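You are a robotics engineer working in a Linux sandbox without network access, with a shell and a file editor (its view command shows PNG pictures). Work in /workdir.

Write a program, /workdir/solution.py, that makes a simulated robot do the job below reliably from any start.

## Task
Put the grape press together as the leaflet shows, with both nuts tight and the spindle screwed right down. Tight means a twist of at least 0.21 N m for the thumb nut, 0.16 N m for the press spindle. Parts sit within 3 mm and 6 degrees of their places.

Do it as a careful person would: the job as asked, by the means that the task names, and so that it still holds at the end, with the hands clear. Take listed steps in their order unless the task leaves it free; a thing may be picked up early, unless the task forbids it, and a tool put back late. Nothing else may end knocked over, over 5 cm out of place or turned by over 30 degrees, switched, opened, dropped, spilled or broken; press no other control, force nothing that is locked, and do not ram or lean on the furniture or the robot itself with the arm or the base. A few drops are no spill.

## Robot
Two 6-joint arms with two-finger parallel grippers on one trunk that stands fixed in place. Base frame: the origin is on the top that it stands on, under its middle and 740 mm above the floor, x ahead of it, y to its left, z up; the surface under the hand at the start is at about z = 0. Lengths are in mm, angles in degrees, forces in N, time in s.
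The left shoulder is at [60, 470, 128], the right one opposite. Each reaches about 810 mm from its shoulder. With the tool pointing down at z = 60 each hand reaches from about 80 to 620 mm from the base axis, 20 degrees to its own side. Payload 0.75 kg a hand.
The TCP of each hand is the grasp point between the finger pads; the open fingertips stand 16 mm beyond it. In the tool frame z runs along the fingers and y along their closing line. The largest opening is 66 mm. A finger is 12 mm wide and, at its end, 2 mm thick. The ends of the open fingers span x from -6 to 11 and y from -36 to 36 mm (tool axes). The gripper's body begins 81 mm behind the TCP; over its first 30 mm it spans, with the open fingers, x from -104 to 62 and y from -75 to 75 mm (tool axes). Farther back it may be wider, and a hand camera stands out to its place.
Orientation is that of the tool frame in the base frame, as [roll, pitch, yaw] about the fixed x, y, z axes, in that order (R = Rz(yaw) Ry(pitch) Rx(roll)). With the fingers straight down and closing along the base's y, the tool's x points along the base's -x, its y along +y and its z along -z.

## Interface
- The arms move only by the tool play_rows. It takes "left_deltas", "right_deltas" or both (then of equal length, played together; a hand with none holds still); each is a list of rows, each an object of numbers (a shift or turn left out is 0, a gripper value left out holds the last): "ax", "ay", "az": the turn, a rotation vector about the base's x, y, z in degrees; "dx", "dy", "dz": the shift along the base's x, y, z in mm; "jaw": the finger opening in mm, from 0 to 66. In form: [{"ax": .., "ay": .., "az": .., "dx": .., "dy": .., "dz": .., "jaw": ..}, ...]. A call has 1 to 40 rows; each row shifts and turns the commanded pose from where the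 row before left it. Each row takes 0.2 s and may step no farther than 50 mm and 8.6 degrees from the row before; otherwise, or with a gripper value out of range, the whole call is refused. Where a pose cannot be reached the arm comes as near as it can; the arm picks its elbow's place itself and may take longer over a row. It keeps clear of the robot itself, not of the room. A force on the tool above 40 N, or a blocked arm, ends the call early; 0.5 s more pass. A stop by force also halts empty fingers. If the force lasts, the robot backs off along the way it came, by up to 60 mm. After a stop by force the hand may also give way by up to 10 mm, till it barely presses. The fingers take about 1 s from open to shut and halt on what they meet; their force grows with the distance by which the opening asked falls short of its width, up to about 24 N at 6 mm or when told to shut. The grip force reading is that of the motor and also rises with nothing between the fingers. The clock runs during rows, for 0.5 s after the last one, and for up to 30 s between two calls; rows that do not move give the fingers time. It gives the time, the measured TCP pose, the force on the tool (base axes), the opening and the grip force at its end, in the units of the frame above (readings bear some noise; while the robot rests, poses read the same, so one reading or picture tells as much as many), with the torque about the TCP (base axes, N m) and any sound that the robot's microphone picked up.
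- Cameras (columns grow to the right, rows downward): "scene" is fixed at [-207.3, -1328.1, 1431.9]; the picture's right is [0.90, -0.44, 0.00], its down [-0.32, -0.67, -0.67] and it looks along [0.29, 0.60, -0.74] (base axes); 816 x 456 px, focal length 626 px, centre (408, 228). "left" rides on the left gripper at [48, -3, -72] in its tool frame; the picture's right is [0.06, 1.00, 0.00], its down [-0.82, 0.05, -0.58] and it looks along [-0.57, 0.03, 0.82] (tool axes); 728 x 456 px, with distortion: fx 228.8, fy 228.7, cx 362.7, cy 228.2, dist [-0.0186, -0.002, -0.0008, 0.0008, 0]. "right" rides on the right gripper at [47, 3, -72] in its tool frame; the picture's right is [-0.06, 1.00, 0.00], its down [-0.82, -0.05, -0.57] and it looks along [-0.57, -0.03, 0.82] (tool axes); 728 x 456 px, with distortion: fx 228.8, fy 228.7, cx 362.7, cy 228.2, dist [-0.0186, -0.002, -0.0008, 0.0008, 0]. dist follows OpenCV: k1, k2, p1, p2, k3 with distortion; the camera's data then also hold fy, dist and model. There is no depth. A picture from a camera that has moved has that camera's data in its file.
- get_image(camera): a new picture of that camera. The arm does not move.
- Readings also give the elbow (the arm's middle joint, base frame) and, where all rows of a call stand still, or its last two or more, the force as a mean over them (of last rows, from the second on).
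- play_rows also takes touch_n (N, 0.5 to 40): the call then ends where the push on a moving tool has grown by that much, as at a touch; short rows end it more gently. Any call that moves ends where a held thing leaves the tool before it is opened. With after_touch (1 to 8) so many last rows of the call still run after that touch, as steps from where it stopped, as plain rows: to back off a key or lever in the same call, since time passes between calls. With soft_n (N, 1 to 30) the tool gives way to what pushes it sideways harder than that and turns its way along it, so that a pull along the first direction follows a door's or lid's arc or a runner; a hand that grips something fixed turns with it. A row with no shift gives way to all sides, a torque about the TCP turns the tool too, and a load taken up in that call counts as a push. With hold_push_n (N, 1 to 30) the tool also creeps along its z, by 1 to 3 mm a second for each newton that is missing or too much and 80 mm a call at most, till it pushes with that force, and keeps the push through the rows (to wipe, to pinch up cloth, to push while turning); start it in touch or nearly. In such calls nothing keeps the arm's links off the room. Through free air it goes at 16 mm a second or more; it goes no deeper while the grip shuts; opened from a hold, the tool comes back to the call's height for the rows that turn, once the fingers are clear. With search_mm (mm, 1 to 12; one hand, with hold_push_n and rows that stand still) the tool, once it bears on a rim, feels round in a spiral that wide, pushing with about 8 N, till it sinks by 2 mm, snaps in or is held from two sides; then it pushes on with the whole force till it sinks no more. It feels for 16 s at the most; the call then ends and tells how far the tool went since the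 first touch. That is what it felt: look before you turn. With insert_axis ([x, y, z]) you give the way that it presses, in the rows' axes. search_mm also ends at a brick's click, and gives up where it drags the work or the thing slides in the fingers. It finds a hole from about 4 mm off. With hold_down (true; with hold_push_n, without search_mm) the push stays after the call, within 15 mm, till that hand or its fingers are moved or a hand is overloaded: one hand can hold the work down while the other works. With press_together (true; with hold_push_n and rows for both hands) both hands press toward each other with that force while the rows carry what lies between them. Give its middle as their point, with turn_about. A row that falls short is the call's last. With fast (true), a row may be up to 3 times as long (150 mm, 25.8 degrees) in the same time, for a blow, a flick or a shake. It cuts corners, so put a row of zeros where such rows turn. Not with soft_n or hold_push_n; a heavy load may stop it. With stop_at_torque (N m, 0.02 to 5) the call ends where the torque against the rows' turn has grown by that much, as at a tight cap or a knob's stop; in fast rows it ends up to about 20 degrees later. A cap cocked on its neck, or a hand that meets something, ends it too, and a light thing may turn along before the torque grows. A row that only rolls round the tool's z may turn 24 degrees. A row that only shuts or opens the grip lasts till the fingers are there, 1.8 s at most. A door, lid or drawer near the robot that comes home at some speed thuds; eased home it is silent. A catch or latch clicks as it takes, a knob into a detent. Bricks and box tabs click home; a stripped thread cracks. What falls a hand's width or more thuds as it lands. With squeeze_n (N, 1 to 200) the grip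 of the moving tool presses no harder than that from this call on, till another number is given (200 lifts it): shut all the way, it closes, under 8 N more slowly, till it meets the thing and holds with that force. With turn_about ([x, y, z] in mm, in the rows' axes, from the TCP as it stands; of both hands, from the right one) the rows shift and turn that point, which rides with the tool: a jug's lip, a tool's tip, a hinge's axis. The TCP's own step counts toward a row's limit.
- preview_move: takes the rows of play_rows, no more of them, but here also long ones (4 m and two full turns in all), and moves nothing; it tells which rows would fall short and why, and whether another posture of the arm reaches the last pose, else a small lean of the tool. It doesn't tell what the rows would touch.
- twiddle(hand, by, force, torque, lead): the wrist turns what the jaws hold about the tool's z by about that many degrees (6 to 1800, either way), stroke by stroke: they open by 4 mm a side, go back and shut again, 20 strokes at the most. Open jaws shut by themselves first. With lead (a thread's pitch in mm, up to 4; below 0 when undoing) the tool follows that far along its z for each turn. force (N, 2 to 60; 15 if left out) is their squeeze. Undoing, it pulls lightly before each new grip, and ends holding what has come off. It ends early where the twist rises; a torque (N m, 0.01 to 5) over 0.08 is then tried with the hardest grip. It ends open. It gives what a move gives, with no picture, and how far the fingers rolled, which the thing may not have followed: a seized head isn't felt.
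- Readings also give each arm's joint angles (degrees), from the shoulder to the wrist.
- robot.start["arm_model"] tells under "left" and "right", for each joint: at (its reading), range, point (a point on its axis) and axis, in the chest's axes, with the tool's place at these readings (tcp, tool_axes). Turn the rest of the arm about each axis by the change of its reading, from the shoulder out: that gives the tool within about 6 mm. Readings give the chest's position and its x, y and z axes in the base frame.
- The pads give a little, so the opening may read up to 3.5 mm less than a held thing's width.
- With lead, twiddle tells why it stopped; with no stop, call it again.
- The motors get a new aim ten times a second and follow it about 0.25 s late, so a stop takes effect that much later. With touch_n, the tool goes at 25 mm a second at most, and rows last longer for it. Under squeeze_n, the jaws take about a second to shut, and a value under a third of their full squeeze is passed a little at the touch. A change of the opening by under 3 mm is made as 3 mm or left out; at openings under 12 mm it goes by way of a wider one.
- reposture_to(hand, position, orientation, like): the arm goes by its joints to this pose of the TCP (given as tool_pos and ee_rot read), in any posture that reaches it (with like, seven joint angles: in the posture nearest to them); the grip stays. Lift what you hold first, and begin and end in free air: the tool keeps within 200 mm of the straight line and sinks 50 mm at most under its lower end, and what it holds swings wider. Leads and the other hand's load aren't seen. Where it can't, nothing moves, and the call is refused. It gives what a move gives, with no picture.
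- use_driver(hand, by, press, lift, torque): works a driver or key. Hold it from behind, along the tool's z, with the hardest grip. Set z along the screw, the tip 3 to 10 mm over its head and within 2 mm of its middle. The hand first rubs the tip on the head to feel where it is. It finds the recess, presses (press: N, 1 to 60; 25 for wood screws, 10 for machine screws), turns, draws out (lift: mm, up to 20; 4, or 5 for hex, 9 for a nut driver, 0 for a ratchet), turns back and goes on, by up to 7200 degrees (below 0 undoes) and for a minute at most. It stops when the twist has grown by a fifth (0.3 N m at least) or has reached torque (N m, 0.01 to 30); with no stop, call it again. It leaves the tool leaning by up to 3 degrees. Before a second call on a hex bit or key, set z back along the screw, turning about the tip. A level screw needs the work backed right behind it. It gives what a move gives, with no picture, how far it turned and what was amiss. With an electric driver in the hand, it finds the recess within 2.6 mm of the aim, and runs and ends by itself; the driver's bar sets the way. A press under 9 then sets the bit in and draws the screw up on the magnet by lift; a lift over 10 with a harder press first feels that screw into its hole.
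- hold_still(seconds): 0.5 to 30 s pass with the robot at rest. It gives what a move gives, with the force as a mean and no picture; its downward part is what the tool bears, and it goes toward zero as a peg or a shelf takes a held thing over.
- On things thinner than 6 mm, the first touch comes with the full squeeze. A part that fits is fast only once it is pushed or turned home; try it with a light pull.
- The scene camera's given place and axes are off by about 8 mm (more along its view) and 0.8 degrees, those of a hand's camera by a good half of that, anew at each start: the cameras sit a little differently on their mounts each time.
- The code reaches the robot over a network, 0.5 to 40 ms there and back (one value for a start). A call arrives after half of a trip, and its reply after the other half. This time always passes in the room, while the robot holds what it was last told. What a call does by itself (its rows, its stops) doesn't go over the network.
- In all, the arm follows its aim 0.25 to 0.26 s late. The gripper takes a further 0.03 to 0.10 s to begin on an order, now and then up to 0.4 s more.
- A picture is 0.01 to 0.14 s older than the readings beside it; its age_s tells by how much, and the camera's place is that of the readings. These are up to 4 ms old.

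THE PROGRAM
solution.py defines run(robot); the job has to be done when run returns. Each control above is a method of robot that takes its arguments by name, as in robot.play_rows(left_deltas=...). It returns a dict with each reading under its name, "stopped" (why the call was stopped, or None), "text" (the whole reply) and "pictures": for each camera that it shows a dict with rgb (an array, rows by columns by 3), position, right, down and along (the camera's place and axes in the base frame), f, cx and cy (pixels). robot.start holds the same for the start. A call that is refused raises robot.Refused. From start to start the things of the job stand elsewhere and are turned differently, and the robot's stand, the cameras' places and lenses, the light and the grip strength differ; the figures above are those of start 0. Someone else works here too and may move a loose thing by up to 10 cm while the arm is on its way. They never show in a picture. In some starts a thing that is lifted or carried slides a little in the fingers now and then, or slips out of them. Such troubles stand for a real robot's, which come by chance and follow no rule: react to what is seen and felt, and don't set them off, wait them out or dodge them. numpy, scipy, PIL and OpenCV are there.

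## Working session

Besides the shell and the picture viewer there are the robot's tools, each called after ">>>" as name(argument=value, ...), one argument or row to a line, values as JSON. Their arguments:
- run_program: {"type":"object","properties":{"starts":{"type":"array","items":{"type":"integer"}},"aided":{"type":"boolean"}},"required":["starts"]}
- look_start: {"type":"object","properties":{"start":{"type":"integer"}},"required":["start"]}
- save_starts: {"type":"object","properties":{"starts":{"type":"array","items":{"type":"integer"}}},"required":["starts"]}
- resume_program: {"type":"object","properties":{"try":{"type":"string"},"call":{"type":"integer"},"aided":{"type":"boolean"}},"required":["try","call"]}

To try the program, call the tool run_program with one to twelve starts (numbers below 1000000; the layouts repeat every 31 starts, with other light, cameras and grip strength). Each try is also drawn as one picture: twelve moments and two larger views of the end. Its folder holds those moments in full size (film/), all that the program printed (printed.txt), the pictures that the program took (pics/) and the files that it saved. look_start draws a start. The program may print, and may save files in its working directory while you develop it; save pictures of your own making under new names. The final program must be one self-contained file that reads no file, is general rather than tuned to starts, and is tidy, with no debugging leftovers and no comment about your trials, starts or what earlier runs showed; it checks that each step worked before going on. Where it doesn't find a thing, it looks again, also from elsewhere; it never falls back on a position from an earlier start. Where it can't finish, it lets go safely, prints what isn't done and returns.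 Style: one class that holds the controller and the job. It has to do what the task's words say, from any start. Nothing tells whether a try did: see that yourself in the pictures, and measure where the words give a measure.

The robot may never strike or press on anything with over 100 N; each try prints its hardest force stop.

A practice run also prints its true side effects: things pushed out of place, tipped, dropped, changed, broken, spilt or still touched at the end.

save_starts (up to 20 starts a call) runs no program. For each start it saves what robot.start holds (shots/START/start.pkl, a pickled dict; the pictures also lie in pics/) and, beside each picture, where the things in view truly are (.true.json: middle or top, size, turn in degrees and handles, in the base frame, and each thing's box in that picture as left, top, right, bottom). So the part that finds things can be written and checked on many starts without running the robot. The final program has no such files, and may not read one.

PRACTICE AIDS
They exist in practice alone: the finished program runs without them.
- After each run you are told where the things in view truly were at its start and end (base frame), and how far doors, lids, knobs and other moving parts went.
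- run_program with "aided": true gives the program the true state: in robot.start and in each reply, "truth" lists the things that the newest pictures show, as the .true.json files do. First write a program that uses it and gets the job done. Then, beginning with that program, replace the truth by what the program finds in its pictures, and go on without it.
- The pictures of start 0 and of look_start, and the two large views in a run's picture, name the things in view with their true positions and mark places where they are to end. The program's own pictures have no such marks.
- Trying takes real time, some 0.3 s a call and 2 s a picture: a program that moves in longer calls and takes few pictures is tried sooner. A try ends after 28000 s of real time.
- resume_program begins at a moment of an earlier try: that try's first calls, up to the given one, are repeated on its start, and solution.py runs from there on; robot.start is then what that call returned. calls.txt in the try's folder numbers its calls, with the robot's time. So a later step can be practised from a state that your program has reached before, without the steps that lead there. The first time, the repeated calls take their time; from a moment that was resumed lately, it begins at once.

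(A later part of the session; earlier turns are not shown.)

```bash
cd /workdir/dev; sed -n '/^309 pick/,/^420 /p' ../runs/039_start3/log.txt | grep -v "69.0\]\|51.0\]\|pan'" | sed "s/lead \[.*//; s/'name': //; s/'centre': //; s/'foot_top_z': //; s/\.0\([],]\)/\1/g" | cut -c1-150 | head -70
```

```text
309 pick stave right at [ 250.8 -186.8    6.7] w 12 tilt 10 cost 1.3 to [339.3   4.1  23.5]
    fit 311 group 0.86/0.68 d [ 0.8 -0.6  0.7  0.1 -0.1  0.2] at [ 274.6 -140.2    0.7]
    fit 311 STAVE 0.81/0.87 d [-0.3 -0.3 -0.  -0.2  0.2  0.1] at [ 250.7 -188.     6.7]
    fit 311 STAVE 0.72/0.90 d [-0.4 -0.5 -2.4 -0.4 -0.2 -0.1] at [ 250.9 -188.2   10.4]
    fit 311 STAVE 0.61/0.95 d [-0.6  1.2 -1.7  0.9 -1.  -0.8] at [ 249.2 -188.4   18.1]
    fit 315 STAVE 0.77/0.87 d [-0.  -0.1  0.3  0.2  0.1 -0.1] at [ 250.8 -188.     7. ]
319   gap 10.9
    fit 321 STAVE 0.80/0.59 d [-0.5  0.4 -0.5  0.6 -0.   0.2] at [336.1   4.4 120.8]
    fit 321 group 0.75/0.50 d [-0.4  0.4  0.5 -0.1 -0.2  0.4] at [306.5  66.1   0.5]
321   sight True grip change [ 0.6 -0.4  0.4 -0.6 -0.  -0.1] on base [ -30.9   60.8  120.5    0.4   -1.1 -149.7] tilt 1.0
      truth {'oak stave', [340, 9, 165], 'yaw': -150, 'tilt': 1, [120, 210]}
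    fit 327 STAVE 0.92/0.59 d [-0.5  0.3 -0.4  0.4 -0.   0.2] at [338.6   3.   46.2]
    fit 327 group 0.66/0.39 d [-0.3  0.3  1.2 -0.  -0.2 -0. ] at [306.7  65.7   1.2]
327   sight True grip change [ 0.6 -0.3  0.3 -0.5 -0.  -0.1] on base [ -33.4   61.8   45.2    0.3    0.5 -149.8] tilt 0.5
      truth {'oak stave', [342, 9, 90], 'yaw': -150, 'tilt': 0, [45, 135]}
339   line_up 12 calls; miss [-0.1  1.4  0.9] ang [ 0.5 -0.5 -0. ] 
340   height 14.4 of 14.0 off [0.7 2.3] F [1.1, 5, 13.9] gap 10.9
341   height 14.3 of 14.0 off [0.9 2.3] F [-0.3, 1.2, 12.9] gap 10.9
    fit 343 STAVE 0.92/0.59 d [-0.9 -0.3 -0.4  0.   0.2  0.3] at [340.3   6.   46.6]
    fit 343 group 0.68/0.39 d [ 0.  -0.1  1.1 -0.  -0.2  0. ] at [306.7  65.8   1.1]
343   sight True grip change [ 0.6 -0.3  0.3 -0.1  0.2 -0.3] on base [ -35.    58.8   45.7   -0.8   -0.4 -149.8] tilt 0.6
      truth {'oak stave', [343, 11, 91], 'yaw': -150, 'tilt': 1, [46, 136]}
350   line_up 7 calls; miss [0.6 0.3 0.6] ang [ 0.6 -0.6  0.1] 
351   height 14.5 of 14.0 off [1.2 1. ] F [1.3, 3.7, 11.4] gap 10.9
352   height 14.4 of 14.0 off [1.3 1.2] F [2.5, 6.7, 17.8] gap 10.9
    fit 355 STAVE 0.93/0.59 d [-0.9 -0.3 -0.4 -0.   0.3  0.3] at [341.7   3.   45.8]
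    fit 355 group 0.67/0.38 d [ 0.   0.1  1.1 -0.  -0.2 -0.1] at [306.7  65.7   1.1]
    fit 356 group 0.58/0.73 d [-0.4  0.6  0.2  0.2  0.4 -0.7] at [307.   65.1   0.2]
    fit 356 STAVE 0.82/0.78 d [ 2.4  5.6  0.6  1.1 -0.1 -8.4] at [340.3   8.2  46.2]
356   sight True grip change [-0.5 -1.3  2.2  0.7  0.4  3.7] on base [ -38.3   61.7   43.1   -0.6   -0.2 -153.8] tilt 0.3
      truth {'oak stave', [344, 8, 90], 'yaw': -150, 'tilt': 0, [45, 135]}
359   line_up 3 calls; miss [-0.1 -0.5 -0.6] ang [-0.2 -0.9  0.5] 
    fit 360 STAVE 0.90/0.59 d [-1.  -0.3 -0.4 -0.   0.3  0.2] at [338.6   4.2  45.7]
    fit 360 group 0.64/0.43 d [-0.2 -0.3  0.8 -0.2 -0.2  0.1] at [306.7  65.8   0.8]
    fit 361 group 0.60/0.73 d [-0.   0.9  0.1  0.2  0.4 -0.8] at [306.7  64.8   0.1]
    fit 361 STAVE 0.82/0.79 d [  3.6   7.1   2.   -0.2   0.2 -12.8] at [336.6  11.1  47.7]
361   sight True grip change [-0.8 -1.9  2.4  1.2  0.3  6.4] on base [ -36.2   60.6   43.6   -1.3    0.8 -152.2] tilt 0.8
      truth {'oak stave', [341, 10, 90], 'yaw': -146, 'tilt': 1, [45, 135]}
365   line_up 4 calls; miss [-0.5  0.  -0.2] ang [ 0.5 -0.4 -0.2] 
    fit 366 STAVE 0.93/0.59 d [-1.  -0.2 -0.4  0.1  0.3  0.2] at [337.3   5.1  45.4]
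    fit 366 group 0.60/0.49 d [-0.3 -0.1  0.7 -0.2 -0.2  0.1] at [306.8  65.7   0.7]
    fit 367 group 0.59/0.71 d [ 0.   0.8  0.2  0.2  0.4 -0.6] at [306.8  64.9   0.2]
    fit 367 STAVE 0.74/0.87 d [  3.3   5.2  -0.4  -1.7   0.5 -14.7] at [336.   10.4  45.3]
367   sight True grip change [-1.2 -2.   3.5  1.   0.6  6.5] on base [ -34.8   59.4   42.    -0.2   -0.7 -150.3] tilt 0.7
      truth {'oak stave', [340, 10, 90], 'yaw': -144, 'tilt': 1, [45, 135]}
375   line_up 8 calls; miss [-0.6  0.1 -0.3] ang [0.9 0.  0.1] 
376   height 12.7 of 14.0 off [-1.1 -0.8] F [-6.7, -12.2, 6.4] gap 10.9
377   height 12.7 of 14.0 off [-0.9 -0.5] F [-2.5, -4.8, 11.2] gap 10.9
    fit 379 STAVE 0.89/0.59 d [-0.8 -0.2 -0.4  0.1  0.2  0.2] at [336.7   4.2  45.6]
    fit 379 group 0.61/0.52 d [-0.2 -0.6  0.6 -0.2 -0.2  0.1] at [306.9  66.    0.6]
    fit 380 group 0.59/0.71 d [ 0.2  1.1  0.2  0.2  0.3 -0.7] at [306.6  64.9   0.2]
    fit 380 STAVE 0.75/0.83 d [  3.8   7.    1.3  -0.9   0.4 -14.8] at [334.4  11.   47.2]
380   sight True grip change [-1.2 -2.   3.1  1.2  0.3  6.9] on base [ -34.4   60.7   42.9   -0.4   -0.7 -150.2] tilt 0.8
      truth {'oak stave', [339, 9, 90], 'yaw': -144, 'tilt': 1, [45, 135]}
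388   line_up 8 calls; miss [-0.   0.4  0.4] ang [ 1.2 -0.5 -0.2] 
389   height 13.5 of 14.0 off [1.1 0.4] F [-6.8, -11.5, 2.7] gap 10.9
390   height 13.5 of 14.0 off [1.7 1. ] F [-2.1, -3.1, 10.2] gap 10.9
    fit 392 STAVE 0.92/0.59 d [-1.  -0.2 -0.2  0.1  0.3  0.3] at [339.7   5.5  47.8]
    fit 392 group 0.64/0.46 d [-0.2 -0.   0.7 -0.2 -0.3  0.1] at [306.9  65.8   0.7]
    fit 393 group 0.59/0.71 d [ 0.3  1.   0.2  0.2  0.4 -0.7] at [306.6  64.8   0.2]
    fit 393 STAVE 0.83/0.83 d [  4.3   8.1   0.5   1.7  -0.1 -14.6] at [337.2  13.5  48.6]
393   sight True grip change [-1.  -1.9  2.6  1.1  0.1  6.6] on base [ -37.5   58.8   45.3   -0.9   -1.  -149.9] tilt 1.0
      truth {'oak stave', [342, 10, 92], 'yaw': -144, 'tilt': 1, [47, 137]}
397   line_up 4 calls; miss [-0.3 -0.1 -0.3] ang [ 1.  -0.4  0.1] 
398   height 13.0 of 14.0 off [ 0.3 -1.3] F [-2.2, -3, 8.5] gap 10.9
399   height 12.6 of 14.0 off [ 0.5 -0.8] F [-2.5, -5.4, 12.1] gap 10.9
    fit 401 STAVE 0.93/0.59 d [-2.  -0.4 -0.3 -0.1  1.   0.1] at [338.1   2.1  41.4]
    fit 401 group 0.59/0.48 d [-0.6 -0.7  1.3 -0.3 -0.2  0.1] at [307.3  66.2   1.3]
    fit 402 group 0.59/0.70 d [ 0.9  1.4  0.2  0.2  0.3 -0.7] at [306.4  64.8   0.2]
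    fit 402 STAVE 0.77/0.79 d [  3.4   4.2   2.1  -2.4   0.4 -14.1] at [336.4   6.1  43.2]
```

```bash
cd /workdir; ls -la src dev; wc -l src/*.py
```

```text
dev:
total 264
drwxr-xr-x  2 agent agent  4096 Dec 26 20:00 .
drwxr-xr-x 10 agent agent  4096 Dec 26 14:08 ..
-rw-r--r--  1 agent agent  1312 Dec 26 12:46 a6.py
-rw-r--r--  1 agent agent  1217 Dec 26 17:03 acc.py
-rw-r--r--  1 agent agent  3586 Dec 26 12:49 base.py
-rw-r--r--  1 agent agent  2607 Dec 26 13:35 cal.py
-rw-r--r--  1 agent agent  1023 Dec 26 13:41 cal0.pkl
-rw-r--r--  1 agent agent  5509 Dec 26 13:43 cal9.pkl
-rw-r--r--  1 agent agent  1193 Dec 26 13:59 det.py
-rw-r--r--  1 agent agent  4133 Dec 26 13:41 dims.py
-rw-r--r--  1 agent agent   691 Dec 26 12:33 f_pan.py
-rw-r--r--  1 agent agent   604 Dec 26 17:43 full.py
-rw-r--r--  1 agent agent  8233 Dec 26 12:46 geo.py
-rw-r--r--  1 agent agent   573 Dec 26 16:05 j1.py
-rw-r--r--  1 agent agent   267 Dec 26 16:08 j2.py
-rw-r--r--  1 agent agent  6602 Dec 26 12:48 k1.pkl
-rw-r--r--  1 agent agent  1357 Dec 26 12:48 k1.py
-rw-r--r--  1 agent agent  1358 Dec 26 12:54 k2.py
-rw-r--r--  1 agent agent 30899 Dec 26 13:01 k3.pkl
-rw-r--r--  1 agent agent   707 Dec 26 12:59 k3.py
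-rw-r--r--  1 agent agent  1202 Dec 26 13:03 k4.py
-rw-r--r--  1 agent agent 27743 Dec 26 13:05 k5.pkl
-rw-r--r--  1 agent agent  1970 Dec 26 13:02 k5.py
-rw-r--r--  1 agent agent  3805 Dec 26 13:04 k6.py
-rw-r--r--  1 agent agent   635 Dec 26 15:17 lay.py
-rwxr-xr-x  1 agent agent   320 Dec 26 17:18 lg
-rw-r--r--  1 agent agent  2436 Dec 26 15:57 lib.py
-rw-r--r--  1 agent agent  1185 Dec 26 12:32 m_pan.py
-rw-r--r--  1 agent agent   792 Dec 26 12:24 mont.py
-rw-r--r--  1 agent agent  3372 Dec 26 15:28 old_draw_pan.txt
-rw-r--r--  1 agent agent  3910 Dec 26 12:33 pan.pkl
-rw-r--r--  1 agent agent  1312 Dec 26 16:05 plot.py
-rw-r--r--  1 agent agent   799 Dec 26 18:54 pv.py
-rw-r--r--  1 agent agent   842 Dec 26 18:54 pv2.py
-rw-r--r--  1 agent agent  1919 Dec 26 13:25 reach.py
-rw-r--r--  1 agent agent   647 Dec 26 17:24 sh.py
-rw-r--r--  1 agent agent  1293 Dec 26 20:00 sm.py
-rw-r--r--  1 agent agent   570 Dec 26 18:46 sp1.py
-rw-r--r--  1 agent agent   922 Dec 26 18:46 sp2.py
-rw-r--r--  1 agent agent  1215 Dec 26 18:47 sp3.py
-rw-r--r--  1 agent agent   876 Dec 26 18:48 sp4.py
-rw-r--r--  1 agent agent   395 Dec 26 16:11 sub.py
-rw-r--r--  1 agent agent  1410 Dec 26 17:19 t.py
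-rw-r--r--  1 agent agent   440 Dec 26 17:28 t2.py
-rw-r--r--  1 agent agent   873 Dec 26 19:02 t3.py
-rw-r--r--  1 agent agent   895 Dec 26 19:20 t4.py
-rw-r--r--  1 agent agent   354 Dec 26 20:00 t5.py
-rw-r--r--  1 agent agent  1050 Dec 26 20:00 t6.py

src:
total 156
drwxr-xr-x  2 agent agent  4096 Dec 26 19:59 .
drwxr-xr-x 10 agent agent  4096 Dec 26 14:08 ..
-rw-r--r--  1 agent agent  7526 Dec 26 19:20 a_geo.py
-rw-r--r--  1 agent agent  4895 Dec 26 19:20 b_shape.py
-rwxr-xr-x  1 agent agent   444 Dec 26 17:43 build.sh
-rw-r--r--  1 agent agent  5560 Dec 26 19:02 c_parts.py
-rw-r--r--  1 agent agent 15876 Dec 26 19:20 d_see.py
-rw-r--r--  1 agent agent  6433 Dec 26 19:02 e_hand.py
-rw-r--r--  1 agent agent 11588 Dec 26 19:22 f_move.py
-rw-r--r--  1 agent agent   373 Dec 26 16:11 fix1024.txt
-rw-r--r--  1 agent agent 10851 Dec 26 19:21 g_look.py
-rw-r--r--  1 agent agent 18757 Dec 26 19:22 h_handle.py
-rw-r--r--  1 agent agent  6737 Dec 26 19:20 i_screw.py
-rw-r--r--  1 agent agent 11953 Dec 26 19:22 j_job.py
-rw-r--r--  1 agent agent   220 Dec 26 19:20 s1.py
-rw-r--r--  1 agent agent   203 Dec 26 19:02 s2.py
-rw-r--r--  1 agent agent  1262 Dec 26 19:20 s3.py
-rw-r--r--  1 agent agent  7594 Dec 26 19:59 x_dev.py
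-rw-r--r--  1 agent agent   802 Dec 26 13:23 x_prev.py
-rw-r--r--  1 agent agent  3758 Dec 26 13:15 x_survey.py
   179 src/a_geo.py
   115 src/b_shape.py
    98 src/c_parts.py
   280 src/d_see.py
   122 src/e_hand.py
   217 src/f_move.py
   190 src/g_look.py
   336 src/h_handle.py
   121 src/i_screw.py
   221 src/j_job.py
     7 src/s1.py
     6 src/s2.py
    22 src/s3.py
   106 src/x_dev.py
    14 src/x_prev.py
    65 src/x_survey.py
  2099 total
```

```bash
cd /workdir/src; cat a_geo.py b_shape.py c_parts.py
```

```text
"""Puts the grape press together with two arms, guided by the hand cameras.

Lengths are in mm and angles in degrees. A pose is a 4x4 matrix, in the base frame unless said otherwise.
"""
from contextlib import suppress
from functools import cache
from itertools import chain, product
from types import SimpleNamespace as Record

import cv2
import numpy as np
from scipy.optimize import least_squares, linear_sum_assignment
from scipy.spatial.transform import Rotation


# ---------------------------------------------------------------- poses

def frame(place=(0, 0, 0), turn=(0, 0, 0)):
    pose = np.eye(4)
    pose[:3, :3] = cv2.Rodrigues(np.radians(np.array(turn, float)))[0]
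    pose[:3, 3] = place
    return pose


def shift(x=0.0, y=0.0, z=0.0):
    return frame((x, y, z))


def about(axis, angle):
    """The turn about the x, y or z axis (0, 1, 2); an array of angles gives an array of poses."""
    pose = np.zeros(np.shape(angle) + (4, 4)) + np.eye(4)
    i, j = (axis + 1) % 3, (axis + 2) % 3
    pose[..., i, i] = pose[..., j, j] = np.cos(np.radians(angle))
    pose[..., j, i] = np.sin(np.radians(angle))
    pose[..., i, j] = -pose[..., j, i]
    return pose


def pointing(yaw, lean=0.0):
    """A tool that points down, its camera facing yaw and its fingers swung toward there by lean."""
    return about(2, yaw) @ about(1, 180 - lean)


def inverse(pose):
    return np.linalg.inv(pose)


def carry(pose, points):
    return np.asarray(points, float) @ np.swapaxes(pose[..., :3, :3], -1, -2) + (
        pose[..., None, :3, 3] if np.ndim(points) > 1 else pose[..., :3, 3])


def twist(pose):
    """A pose as its shift and its rotation vector."""
    return np.concatenate([pose[..., :3, 3], Rotation.from_matrix(pose[..., :3, :3]).as_rotvec(degrees=True)], -1)


def between(a, b, share):
    turn = frame(turn=share * twist(inverse(a) @ b)[3:])
    return shift(*(share * (b[:3, 3] - a[:3, 3]))) @ a @ turn


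def level(pose):
    """The pose set down flat on the table."""
    return shift(*pose[:2, 3]) @ about(2, heading(pose[:, 0]))


def heading(vector):
    return np.degrees(np.arctan2(vector[1], vector[0]))


def tilt(pose):
    return np.degrees(np.arccos(np.clip(pose[2, 2], -1, 1)))


def wrapped(angle, period=360):
    return (angle + period / 2) % period - period / 2


def length(vectors):
    return np.linalg.norm(vectors, axis=-1)


def apart(a, b):
    """The level distance between two poses."""
    return length(a[:2, 3] - b[:2, 3])


# ---------------------------------------------------------------- the arm
# Joints: waist, shoulder, elbow, forearm roll, wrist pitch, wrist roll.

SHOULDER = {"left": shift(60, 470, 128), "right": shift(60, -470, 128)}
UPPER_ARM, FOREARM, HAND = shift(60, 0, 300), shift(300), shift(200) @ about(1, 90)
JOINT_LOW = {"left": np.array([-75, -95, 24, -120, 15, -168]), "right": np.array([-64, -95, 24, -120, 15, -168])}
JOINT_HIGH = {"left": np.array([64, 66, 165, 120, 121, 168]), "right": np.array([75, 66, 165, 120, 121, 168])}
JOINT_MIDDLE = np.array([0, 10, 70, 0, 90, 0])
# Friction and weight keep a joint off its aim. These are first guesses at the aim's lead while a joint turns back and on,
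# and what each mm of reach adds to it, and a heavy part in the hand to that.
LEAD = np.array([[-0.13, -1.0, -0.7, -0.15, -0.3, -0.2], [0.13, -0.2, -0.1, 0.15, 0.15, 0.2]])
LEAD_PER_MM, LOAD_PER_MM = np.array([[[-0.0024], [0]], [[-0.0014], [-0.0007]]]) * (0, 1, 0, 0, 0, 0)
SMALLEST_TURN = np.array([0.04, 0.1, 0.06, 0.25, 0.3, 0.25])
# A calibration holds six joint offsets, six joint gains, the shoulder's shift and the camera's twist.
CALIBRATION_SPREAD = np.r_[1.5, 1.5, 1.5, 4, 2, 4, [0.006] * 6, 1.5, 1.5, 1.5, 4, 4, 4, 0.5, 0.5, 0.5]


def links(side, joints):
    """The poses of the elbow, the wrist and the tool."""
    q = np.moveaxis(np.asarray(joints, float), -1, 0)
    elbow = SHOULDER[side] @ about(2, q[0]) @ about(1, q[1]) @ UPPER_ARM @ about(1, q[2] - 90)
    wrist = elbow @ about(0, q[3]) @ FOREARM @ about(1, q[4])
    return elbow, wrist, wrist @ about(0, q[5]) @ HAND


def solve(side, tool):
    """The joint angles of a tool pose; beyond reach they are those of the stretched arm."""
    wrist = inverse(SHOULDER[side]) @ tool @ inverse(HAND)
    x, y, z = wrist[:3, 3]
    out, upper, fore = np.hypot(x, y), length(UPPER_ARM[:3, 3]), FOREARM[0, 3]
    span = np.hypot(out, z)
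    rise = np.arctan2(z, out) + np.arccos(np.clip((upper ** 2 + span ** 2 - fore ** 2) / (2 * upper * span), -1, 1))
    shoulder = heading(UPPER_ARM[[0, 2], 3]) - np.degrees(rise)
    pitch = -heading((out - upper * np.cos(rise), z - upper * np.sin(rise)))
    m = (about(2, heading((x, y))) @ about(1, pitch)).T @ wrist
    return np.array([heading((x, y)), shoulder, pitch - shoulder + 90, heading((-m[2, 0], m[1, 0])),
                     np.degrees(np.arccos(np.clip(m[0, 0], -1, 1))), heading((m[0, 2], m[0, 1]))])


def joint_room(side, joints):
    return np.minimum(joints - JOINT_LOW[side], JOINT_HIGH[side] - joints).min(-1)


def joint_errors(joints, calibration):
    return calibration[:6] + calibration[6:12] * (joints - JOINT_MIDDLE)


def true_links(side, joints, calibration):
    return [shift(*calibration[12:15]) @ pose for pose in links(side, joints + joint_errors(joints, calibration))]


def rows_between(pose, goal):
    """Rows that lead from one commanded pose to another, rounded as the robot does it, and the pose they end in."""
    def step():
        return np.r_[goal[:3, 3] - pose[:3, 3], twist(goal @ inverse(pose))[3:]]

    rows = []
    for parts in range(int(max(length(step().reshape(2, 3)) / (49, 8.5))) + 1, 0, -1):
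        row = np.r_[(step()[:3] / parts).round(1), (step()[3:] / parts).round(2)]
        pose = frame(pose[:3, 3] + row[:3], row[3:]) @ shift(*-pose[:3, 3]) @ pose
        rows.append(dict(zip(("dx", "dy", "dz", "ax", "ay", "az"), row.tolist())))
    return rows, pose


def calibrated(mounts, sightings):
    """The calibration of each arm and the pan's pose that best explain the sightings of the pan and the fingers.

    A sighting is a side, its joints (None for the fingers), the pose in the camera frame and its weights."""
    def unpack(values):
        return {"left": values[:21], "right": values[21:42]}, shift(*values[42:44]) @ about(2, values[44])

    def misses(values):
        calibrations, pan = unpack(values)
        cameras = {side: mounts[side] @ frame(own[15:18], own[18:]) for side, own in calibrations.items()}
        errors = [values[:42] / np.tile(CALIBRATION_SPREAD, 2)]
        for (side, of_pan), (joints, seen, weights) in groups.items():
            pose = cameras[side] @ seen
            if of_pan:
                pose = inverse(pan) @ true_links(side, joints, calibrations[side])[2] @ pose
            error = (weights @ twist(inverse(pose))[..., None])[..., 0]
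            errors.append((error / (1 + np.square(error).sum(1, keepdims=True) / 30) ** 0.35).ravel())
        return np.concatenate(errors)

    groups, start = {}, np.zeros(45)
    for side, joints, seen, weights in sightings:
        groups.setdefault((side, joints is not None), []).append((joints, seen, weights))
        if joints is not None:
            pan = links(side, joints)[2] @ mounts[side] @ seen
            start[42:] = *pan[:2, 3], heading(pan[:, 0])
    groups = {key: [np.array(column) for column in zip(*rows)] for key, rows in groups.items()}
    return unpack(least_squares(misses, start, x_scale=np.r_[np.tile(CALIBRATION_SPREAD, 2), 5, 5, 1], ftol=1e-5).x)


# ---------------------------------------------------------------- solids
# A solid is (pose, half sizes, bore): a box where bore is None, else a drum or tube about its z.

def box(x, y, z, pose=np.eye(4)):
    """A box between the given pairs of coordinates."""
    span = np.array([x, y, z], float)
    return pose @ frame(span.mean(1)), np.ptp(span, axis=1) / 2, None


def drum(radius, z, pose=np.eye(4), bore=0.0):
    return box((-radius, radius), (-radius, radius), z, pose)[:2] + (bore,)


def placed(pose, solids):
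    return [(pose @ own, half, bore) for own, half, bore in solids]


def gaps(points, solids, horizon=80.0):
    """Each point's distance from the nearest solid, up to the horizon; below zero inside one."""
    nearest = np.full(len(points), horizon)
    low, high = points.min(0) - horizon, points.max(0) + horizon
    for pose, half, bore in solids:
        extent = np.abs(pose[:3, :3]) @ half
        if (pose[:3, 3] + extent < low).any() or (pose[:3, 3] - extent > high).any():
            continue
        local = np.abs(pose[:3, :3].T @ (points - pose[:3, 3]).T)
        out = local - half[:, None]
        if bore is not None:
            radius = np.hypot(local[0], local[1])
            out = np.stack([np.maximum(radius - half[0], bore - radius) if bore else radius - half[0], out[2]])
        nearest = np.minimum(nearest, np.sqrt((np.maximum(out, 0) ** 2).sum(0)) + np.minimum(out.max(0), 0))
    return nearest


def hidden(eye, points, solids):
    """Which points a solid hides from the eye."""
    distance = length(eye - points)
    rays = (eye - points) / distance[:, None]
    along, blocked = np.full(len(points), 1.0), np.zeros(len(points), bool)
    for _ in range(18):
        gap = gaps(points + np.minimum(along, distance)[:, None] * rays, solids)
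        blocked |= gap < -0.05
        along += np.maximum(gap, 1 + 0.12 * along)
    return blocked


# ---------------------------------------------------------------- edges
# Edges are rows of a point and the unit tangent there.

def line(a, b, step=2.5):
    a, b = np.array(a, float), np.array(b, float)
    size = length(b - a)
    along = np.linspace(min(1.5 / size, 0.25), 1 - min(1.5 / size, 0.25), int(np.clip(size / step, 3, 30)))
    return np.c_[a + along[:, None] * (b - a), np.tile((b - a) / size, (len(along), 1))]


def circle(radius, z, x=0.0, y=0.0):
    angle = np.linspace(0, 2 * np.pi, int(np.clip(2.5 * radius, 12, 90)), endpoint=False)
    cos, sin = np.cos(angle), np.sin(angle)
    return np.c_[x + radius * cos, y + radius * sin, 0 * cos + z, -sin, cos, 0 * cos]


def rectangle(x, y, z):
    corners = [(x, y, z), (-x, y, z), (-x, -y, z), (x, -y, z)]
    return np.vstack([line(corners[k - 1], corners[k]) for k in range(4)])


def uprights(x, y, z):
    return np.vstack([line((i * x, j * y, z[0]), (i * x, j * y, z[1])) for i, j in product((-1, 1), (-1, 1))])


def moved(pose, edges):
    return np.c_[carry(pose, edges[:, :3]), edges[:, 3:] @ pose[:3, :3].T]


def flanks(solid, eye):
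    """The two straight outlines of a drum as the eye sees it."""
    pose, (radius, _, half), _ = solid
    x, y, _ = carry(inverse(pose), eye)
    spread = np.degrees(np.arccos(min(radius / np.hypot(x, y), 1)))
    side = line((radius, 0, -half), (radius, 0, half))
    return np.vstack([moved(pose @ about(2, heading((x, y)) + turn), side) for turn in (-spread, spread)])


def outline(centre, radius, eye):
    """A ball as the eye sees it."""
    x, y, z = eye - centre
    return moved(shift(*centre) @ about(2, heading((x, y))) @ about(1, heading((z, np.hypot(x, y)))), circle(radius, 0))


# ---------------------------------------------------------------- shapes

def shape(solids, edges, drums=(), balls=(), period=0, patch=None):
    """A thing's solids and what shows of it: sharp edges, the flanks of drums and the outlines of balls.

    It looks the same after a turn by period about its z (0: by any). The patch is a tint, a height and the
    flat figure by which it is found on the table."""
    return Record(solids=list(solids), edges=np.vstack(edges), drums=list(drums), balls=list(balls), period=period,
                  patch=patch, rest=np.eye(4), thread=None)


def joined(members):
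    """Several shapes, each given with its pose, as one."""
    return shape([solid for own, pose in members for solid in placed(pose, own.solids)],
                 [moved(pose, own.edges) for own, pose in members],
                 [solid for own, pose in members for solid in placed(pose, own.drums)],
                 [(carry(pose, centre), radius) for own, pose in members for centre, radius in own.balls])


def visible_edges(own, eye):
    edges = np.vstack([own.edges] + [flanks(solid, eye) for solid in own.drums]
                      + [outline(centre, radius, eye) for centre, radius in own.balls])
    return edges[~hidden(eye, edges[:, :3], own.solids)]


# ---------------------------------------------------------------- the parts
# Each part's origin is the middle of its underside, as it stands in the press.

FLOOR, RING_TOP, POST_TOP, STUD_TOP, POCKET_RADIUS, POST_RADIUS = 24.0, 38.0, 156.0, 188.0, 70.45, 115.0
PLATE_SEAT, HOOP_SEAT, BEAM_SEAT, NUT_SEAT, SPINDLE_SEAT = 40.5, 100.0, 150.0, 170.0, 127.0
FLAT = (-20, 20)


def pan_shape():
    tangent = np.tan(np.radians(15))
    pocket = np.vstack([line((57.8, -57.8 * tangent, RING_TOP), (57.8, 57.8 * tangent, RING_TOP), 6),
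                        line((82.15, -82.15 * tangent, RING_TOP), (82.15, 82.15 * tangent, RING_TOP), 8),
                        moved(shift(POCKET_RADIUS), rectangle(6.4, 14.3, RING_TOP))[::2]])
    rim = np.vstack([circle(95.3, RING_TOP), circle(100.4, RING_TOP)])
    edges = [moved(about(2, 30 * k), pocket) for k in range(12)]
    edges.append(rim[(np.abs(rim[:, 1]) > 18) & ((np.abs(rim[:, 0]) > 20) | (rim[:, 1] > 0))])
    solids = [drum(83.6, (0, RING_TOP), bore=58.3), drum(100.5, (0, RING_TOP), bore=95.3), drum(100, (0, FLOOR)),
              box((-17.4, 17.4), (-121, -100), (10, RING_TOP))]
    posts = []
    for side in (-1, 1):
        post = shift(side * POST_RADIUS)
        edges += [line((side * 17.4, -101, RING_TOP), (side * 17.4, -121, RING_TOP)),
                  moved(post, rectangle(16, 15.7, RING_TOP - 1.8))]
        solids.append(box((-16, 16), (-15.6, 15.6), (0, RING_TOP - 1.9), post))
        posts += [drum(7.5, (RING_TOP, POST_TOP), post), drum(4, (POST_TOP, STUD_TOP), post)]
    patch = [drum(101, FLAT), box((-131, 131), (-15, 15), FLAT), box((-17, 17), (-121, 0), FLAT)]
    return shape(solids + posts, edges, posts, period=360, patch=("red", RING_TOP, patch))


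def turned_shape(steps, tint, bore=None):
    """A stack of drums, each given by its radius and the height of its top."""
    tops = [0] + [top for _, top in steps]
    drums = [drum(radius, (tops[k], top)) for k, (radius, top) in enumerate(steps)]
    edges = [circle(radius, z) for k, (radius, top) in enumerate(steps) for z in (tops[k], top)]
    edges += [circle(bore, tops[-1])] if bore else []
    return shape(drums, edges, drums, patch=(tint, max(steps)[1], [drum(max(steps)[0], FLAT)]))


def brick_shape(x, y, height, period, tint, more=()):
    return shape([box((-x, x), (-y, y), (0, height))],
                 [rectangle(x, y, height), rectangle(x, y, 0), uprights(x, y, (0, height)), *more],
                 period=period, patch=(tint, height, [box((-x, x), (-y, y), FLAT)]))


def beam_shape():
    beam = brick_shape(131.8, 15.8, 20, 180, "red", [circle(14, 28), circle(6.2, 28)]
                       + [circle(4.5, 20, side * POST_RADIUS) for side in (-1, 1)])
    beam.drums = [drum(14, (20, 28))]
    beam.solids += beam.drums
    return beam


def spindle_shape():
    bar = shift(z=BAR_HEIGHT) @ about(0, 90)
    drums = [drum(4.7, (1, 21)), drum(5.7, (23, 51)), drum(13.2, (51, 79.5)), drum(4.35, (-41, 41), bar)]
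    knobs = [drum(5, (side * 43, side * 53), bar) for side in (-1, 1)]
    return shape(drums + knobs, 2 * [circle(13.2, 51), circle(13.2, 79.5), circle(3.4, 0)], drums,
                 2 * [((0, side * 48, BAR_HEIGHT), 8) for side in (-1, 1)], 180)


def at_rest(own, rest, period, patch):
    """A shape as it lies on the table; rest is its pose there."""
    lying = joined([(own, rest)])
    lying.period, lying.patch, lying.rest = period, patch, rest
    return lying


BAR_HEIGHT = 70.0
PAN, BEAM, SPINDLE = pan_shape(), beam_shape(), spindle_shape()
DRAIN = turned_shape([(56.5, 12), (8.4, 33.3)], "warm")
PLATE = turned_shape([(62.5, 12), (16.9, 82), (12, 85)], "warm")
NUT = turned_shape([(8, 4), (15, 14)], "warm", 4.1)
HOOP = shape([drum(84, (0, 18), bore=80), drum(84, (14, 18), bore=65.2)], [circle(84, 18), circle(65.2, 18), circle(84, 0)],
             period=30, patch=("dark", 18, [drum(84, FLAT, bore=65)]))
STAVE = shape([box((-14, 14), (-6, 6), (2.3, 87.7)), box((-12.55, 12.55), (-4.55, 4.55), (0, 90))],
              [rectangle(12.55, 4.55, 90), rectangle(14, 6, 87.7), rectangle(14, 6, 2.3), uprights(14, 6, (2.3, 87.7))],
              period=180)
RACK = brick_shape(72, 45, 25.5, 180, "warm")
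SLOTS = [shift(x, y, 6) for x, y in product((-46, 0, 46), (-27, 27))]
POCKETS = [about(2, 30 * k) @ shift(POCKET_RADIUS, 0, FLOOR) @ about(2, 90) for k in range(12)]
FULL_RACK = at_rest(joined([(RACK, np.eye(4))] + [(STAVE, slot) for slot in SLOTS]), np.eye(4), 180, RACK.patch)
BLOCK = brick_shape(29.7, 29.7, 59.5, 90, "warm", [circle(7.2, 59.5)])
SPINDLE_REST = shift(z=13.2) @ about(1, 90) @ shift(z=-BAR_HEIGHT)
LYING_SPINDLE = at_rest(SPINDLE, SPINDLE_REST, 360, ("dark", 13, [drum(7.5, FLAT, shift(0, y)) for y in (-48, 48)]))
LYING_STAVES = [at_rest(STAVE, shift(z=z) @ about(2, yaw) @ about(axis, 90) @ shift(z=-45), 180,
                        ("warm", 2 * z, [box((-45, 45), (-y, y), FLAT)])) for axis, yaw, y, z in ((0, 90, 14, 6), (1, 0, 6, 14))]
SHEET = shift(z=1) @ about(1, -60) @ shift(150.5)
LEAFLET = shape([box((-150, 150), (-211, 211), (-20, 0), SHEET)], [moved(SHEET, rectangle(150.5, 211.5, 0))], period=50,
                patch=("pale", 12, [box((7, 40), (-211, 211), FLAT)]))


def finger_shape(gap):
    """The outlines of the fingertips, in the tool frame."""
    outlines = (((-0.4, 0, 16), (9.1, 0, 16)), ((9.1, 2.3, 16), (14.6, 12, -9.1)), ((-0.4, 0, 16), (-17.2, 4.8, -28.5)))
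    return shape([], [line(*(np.add(ends, (0, gap / 2 - 0.1, 0)) * (1, side, 1)), 1.5)
                      for ends in outlines for side in (-1, 1)])
```

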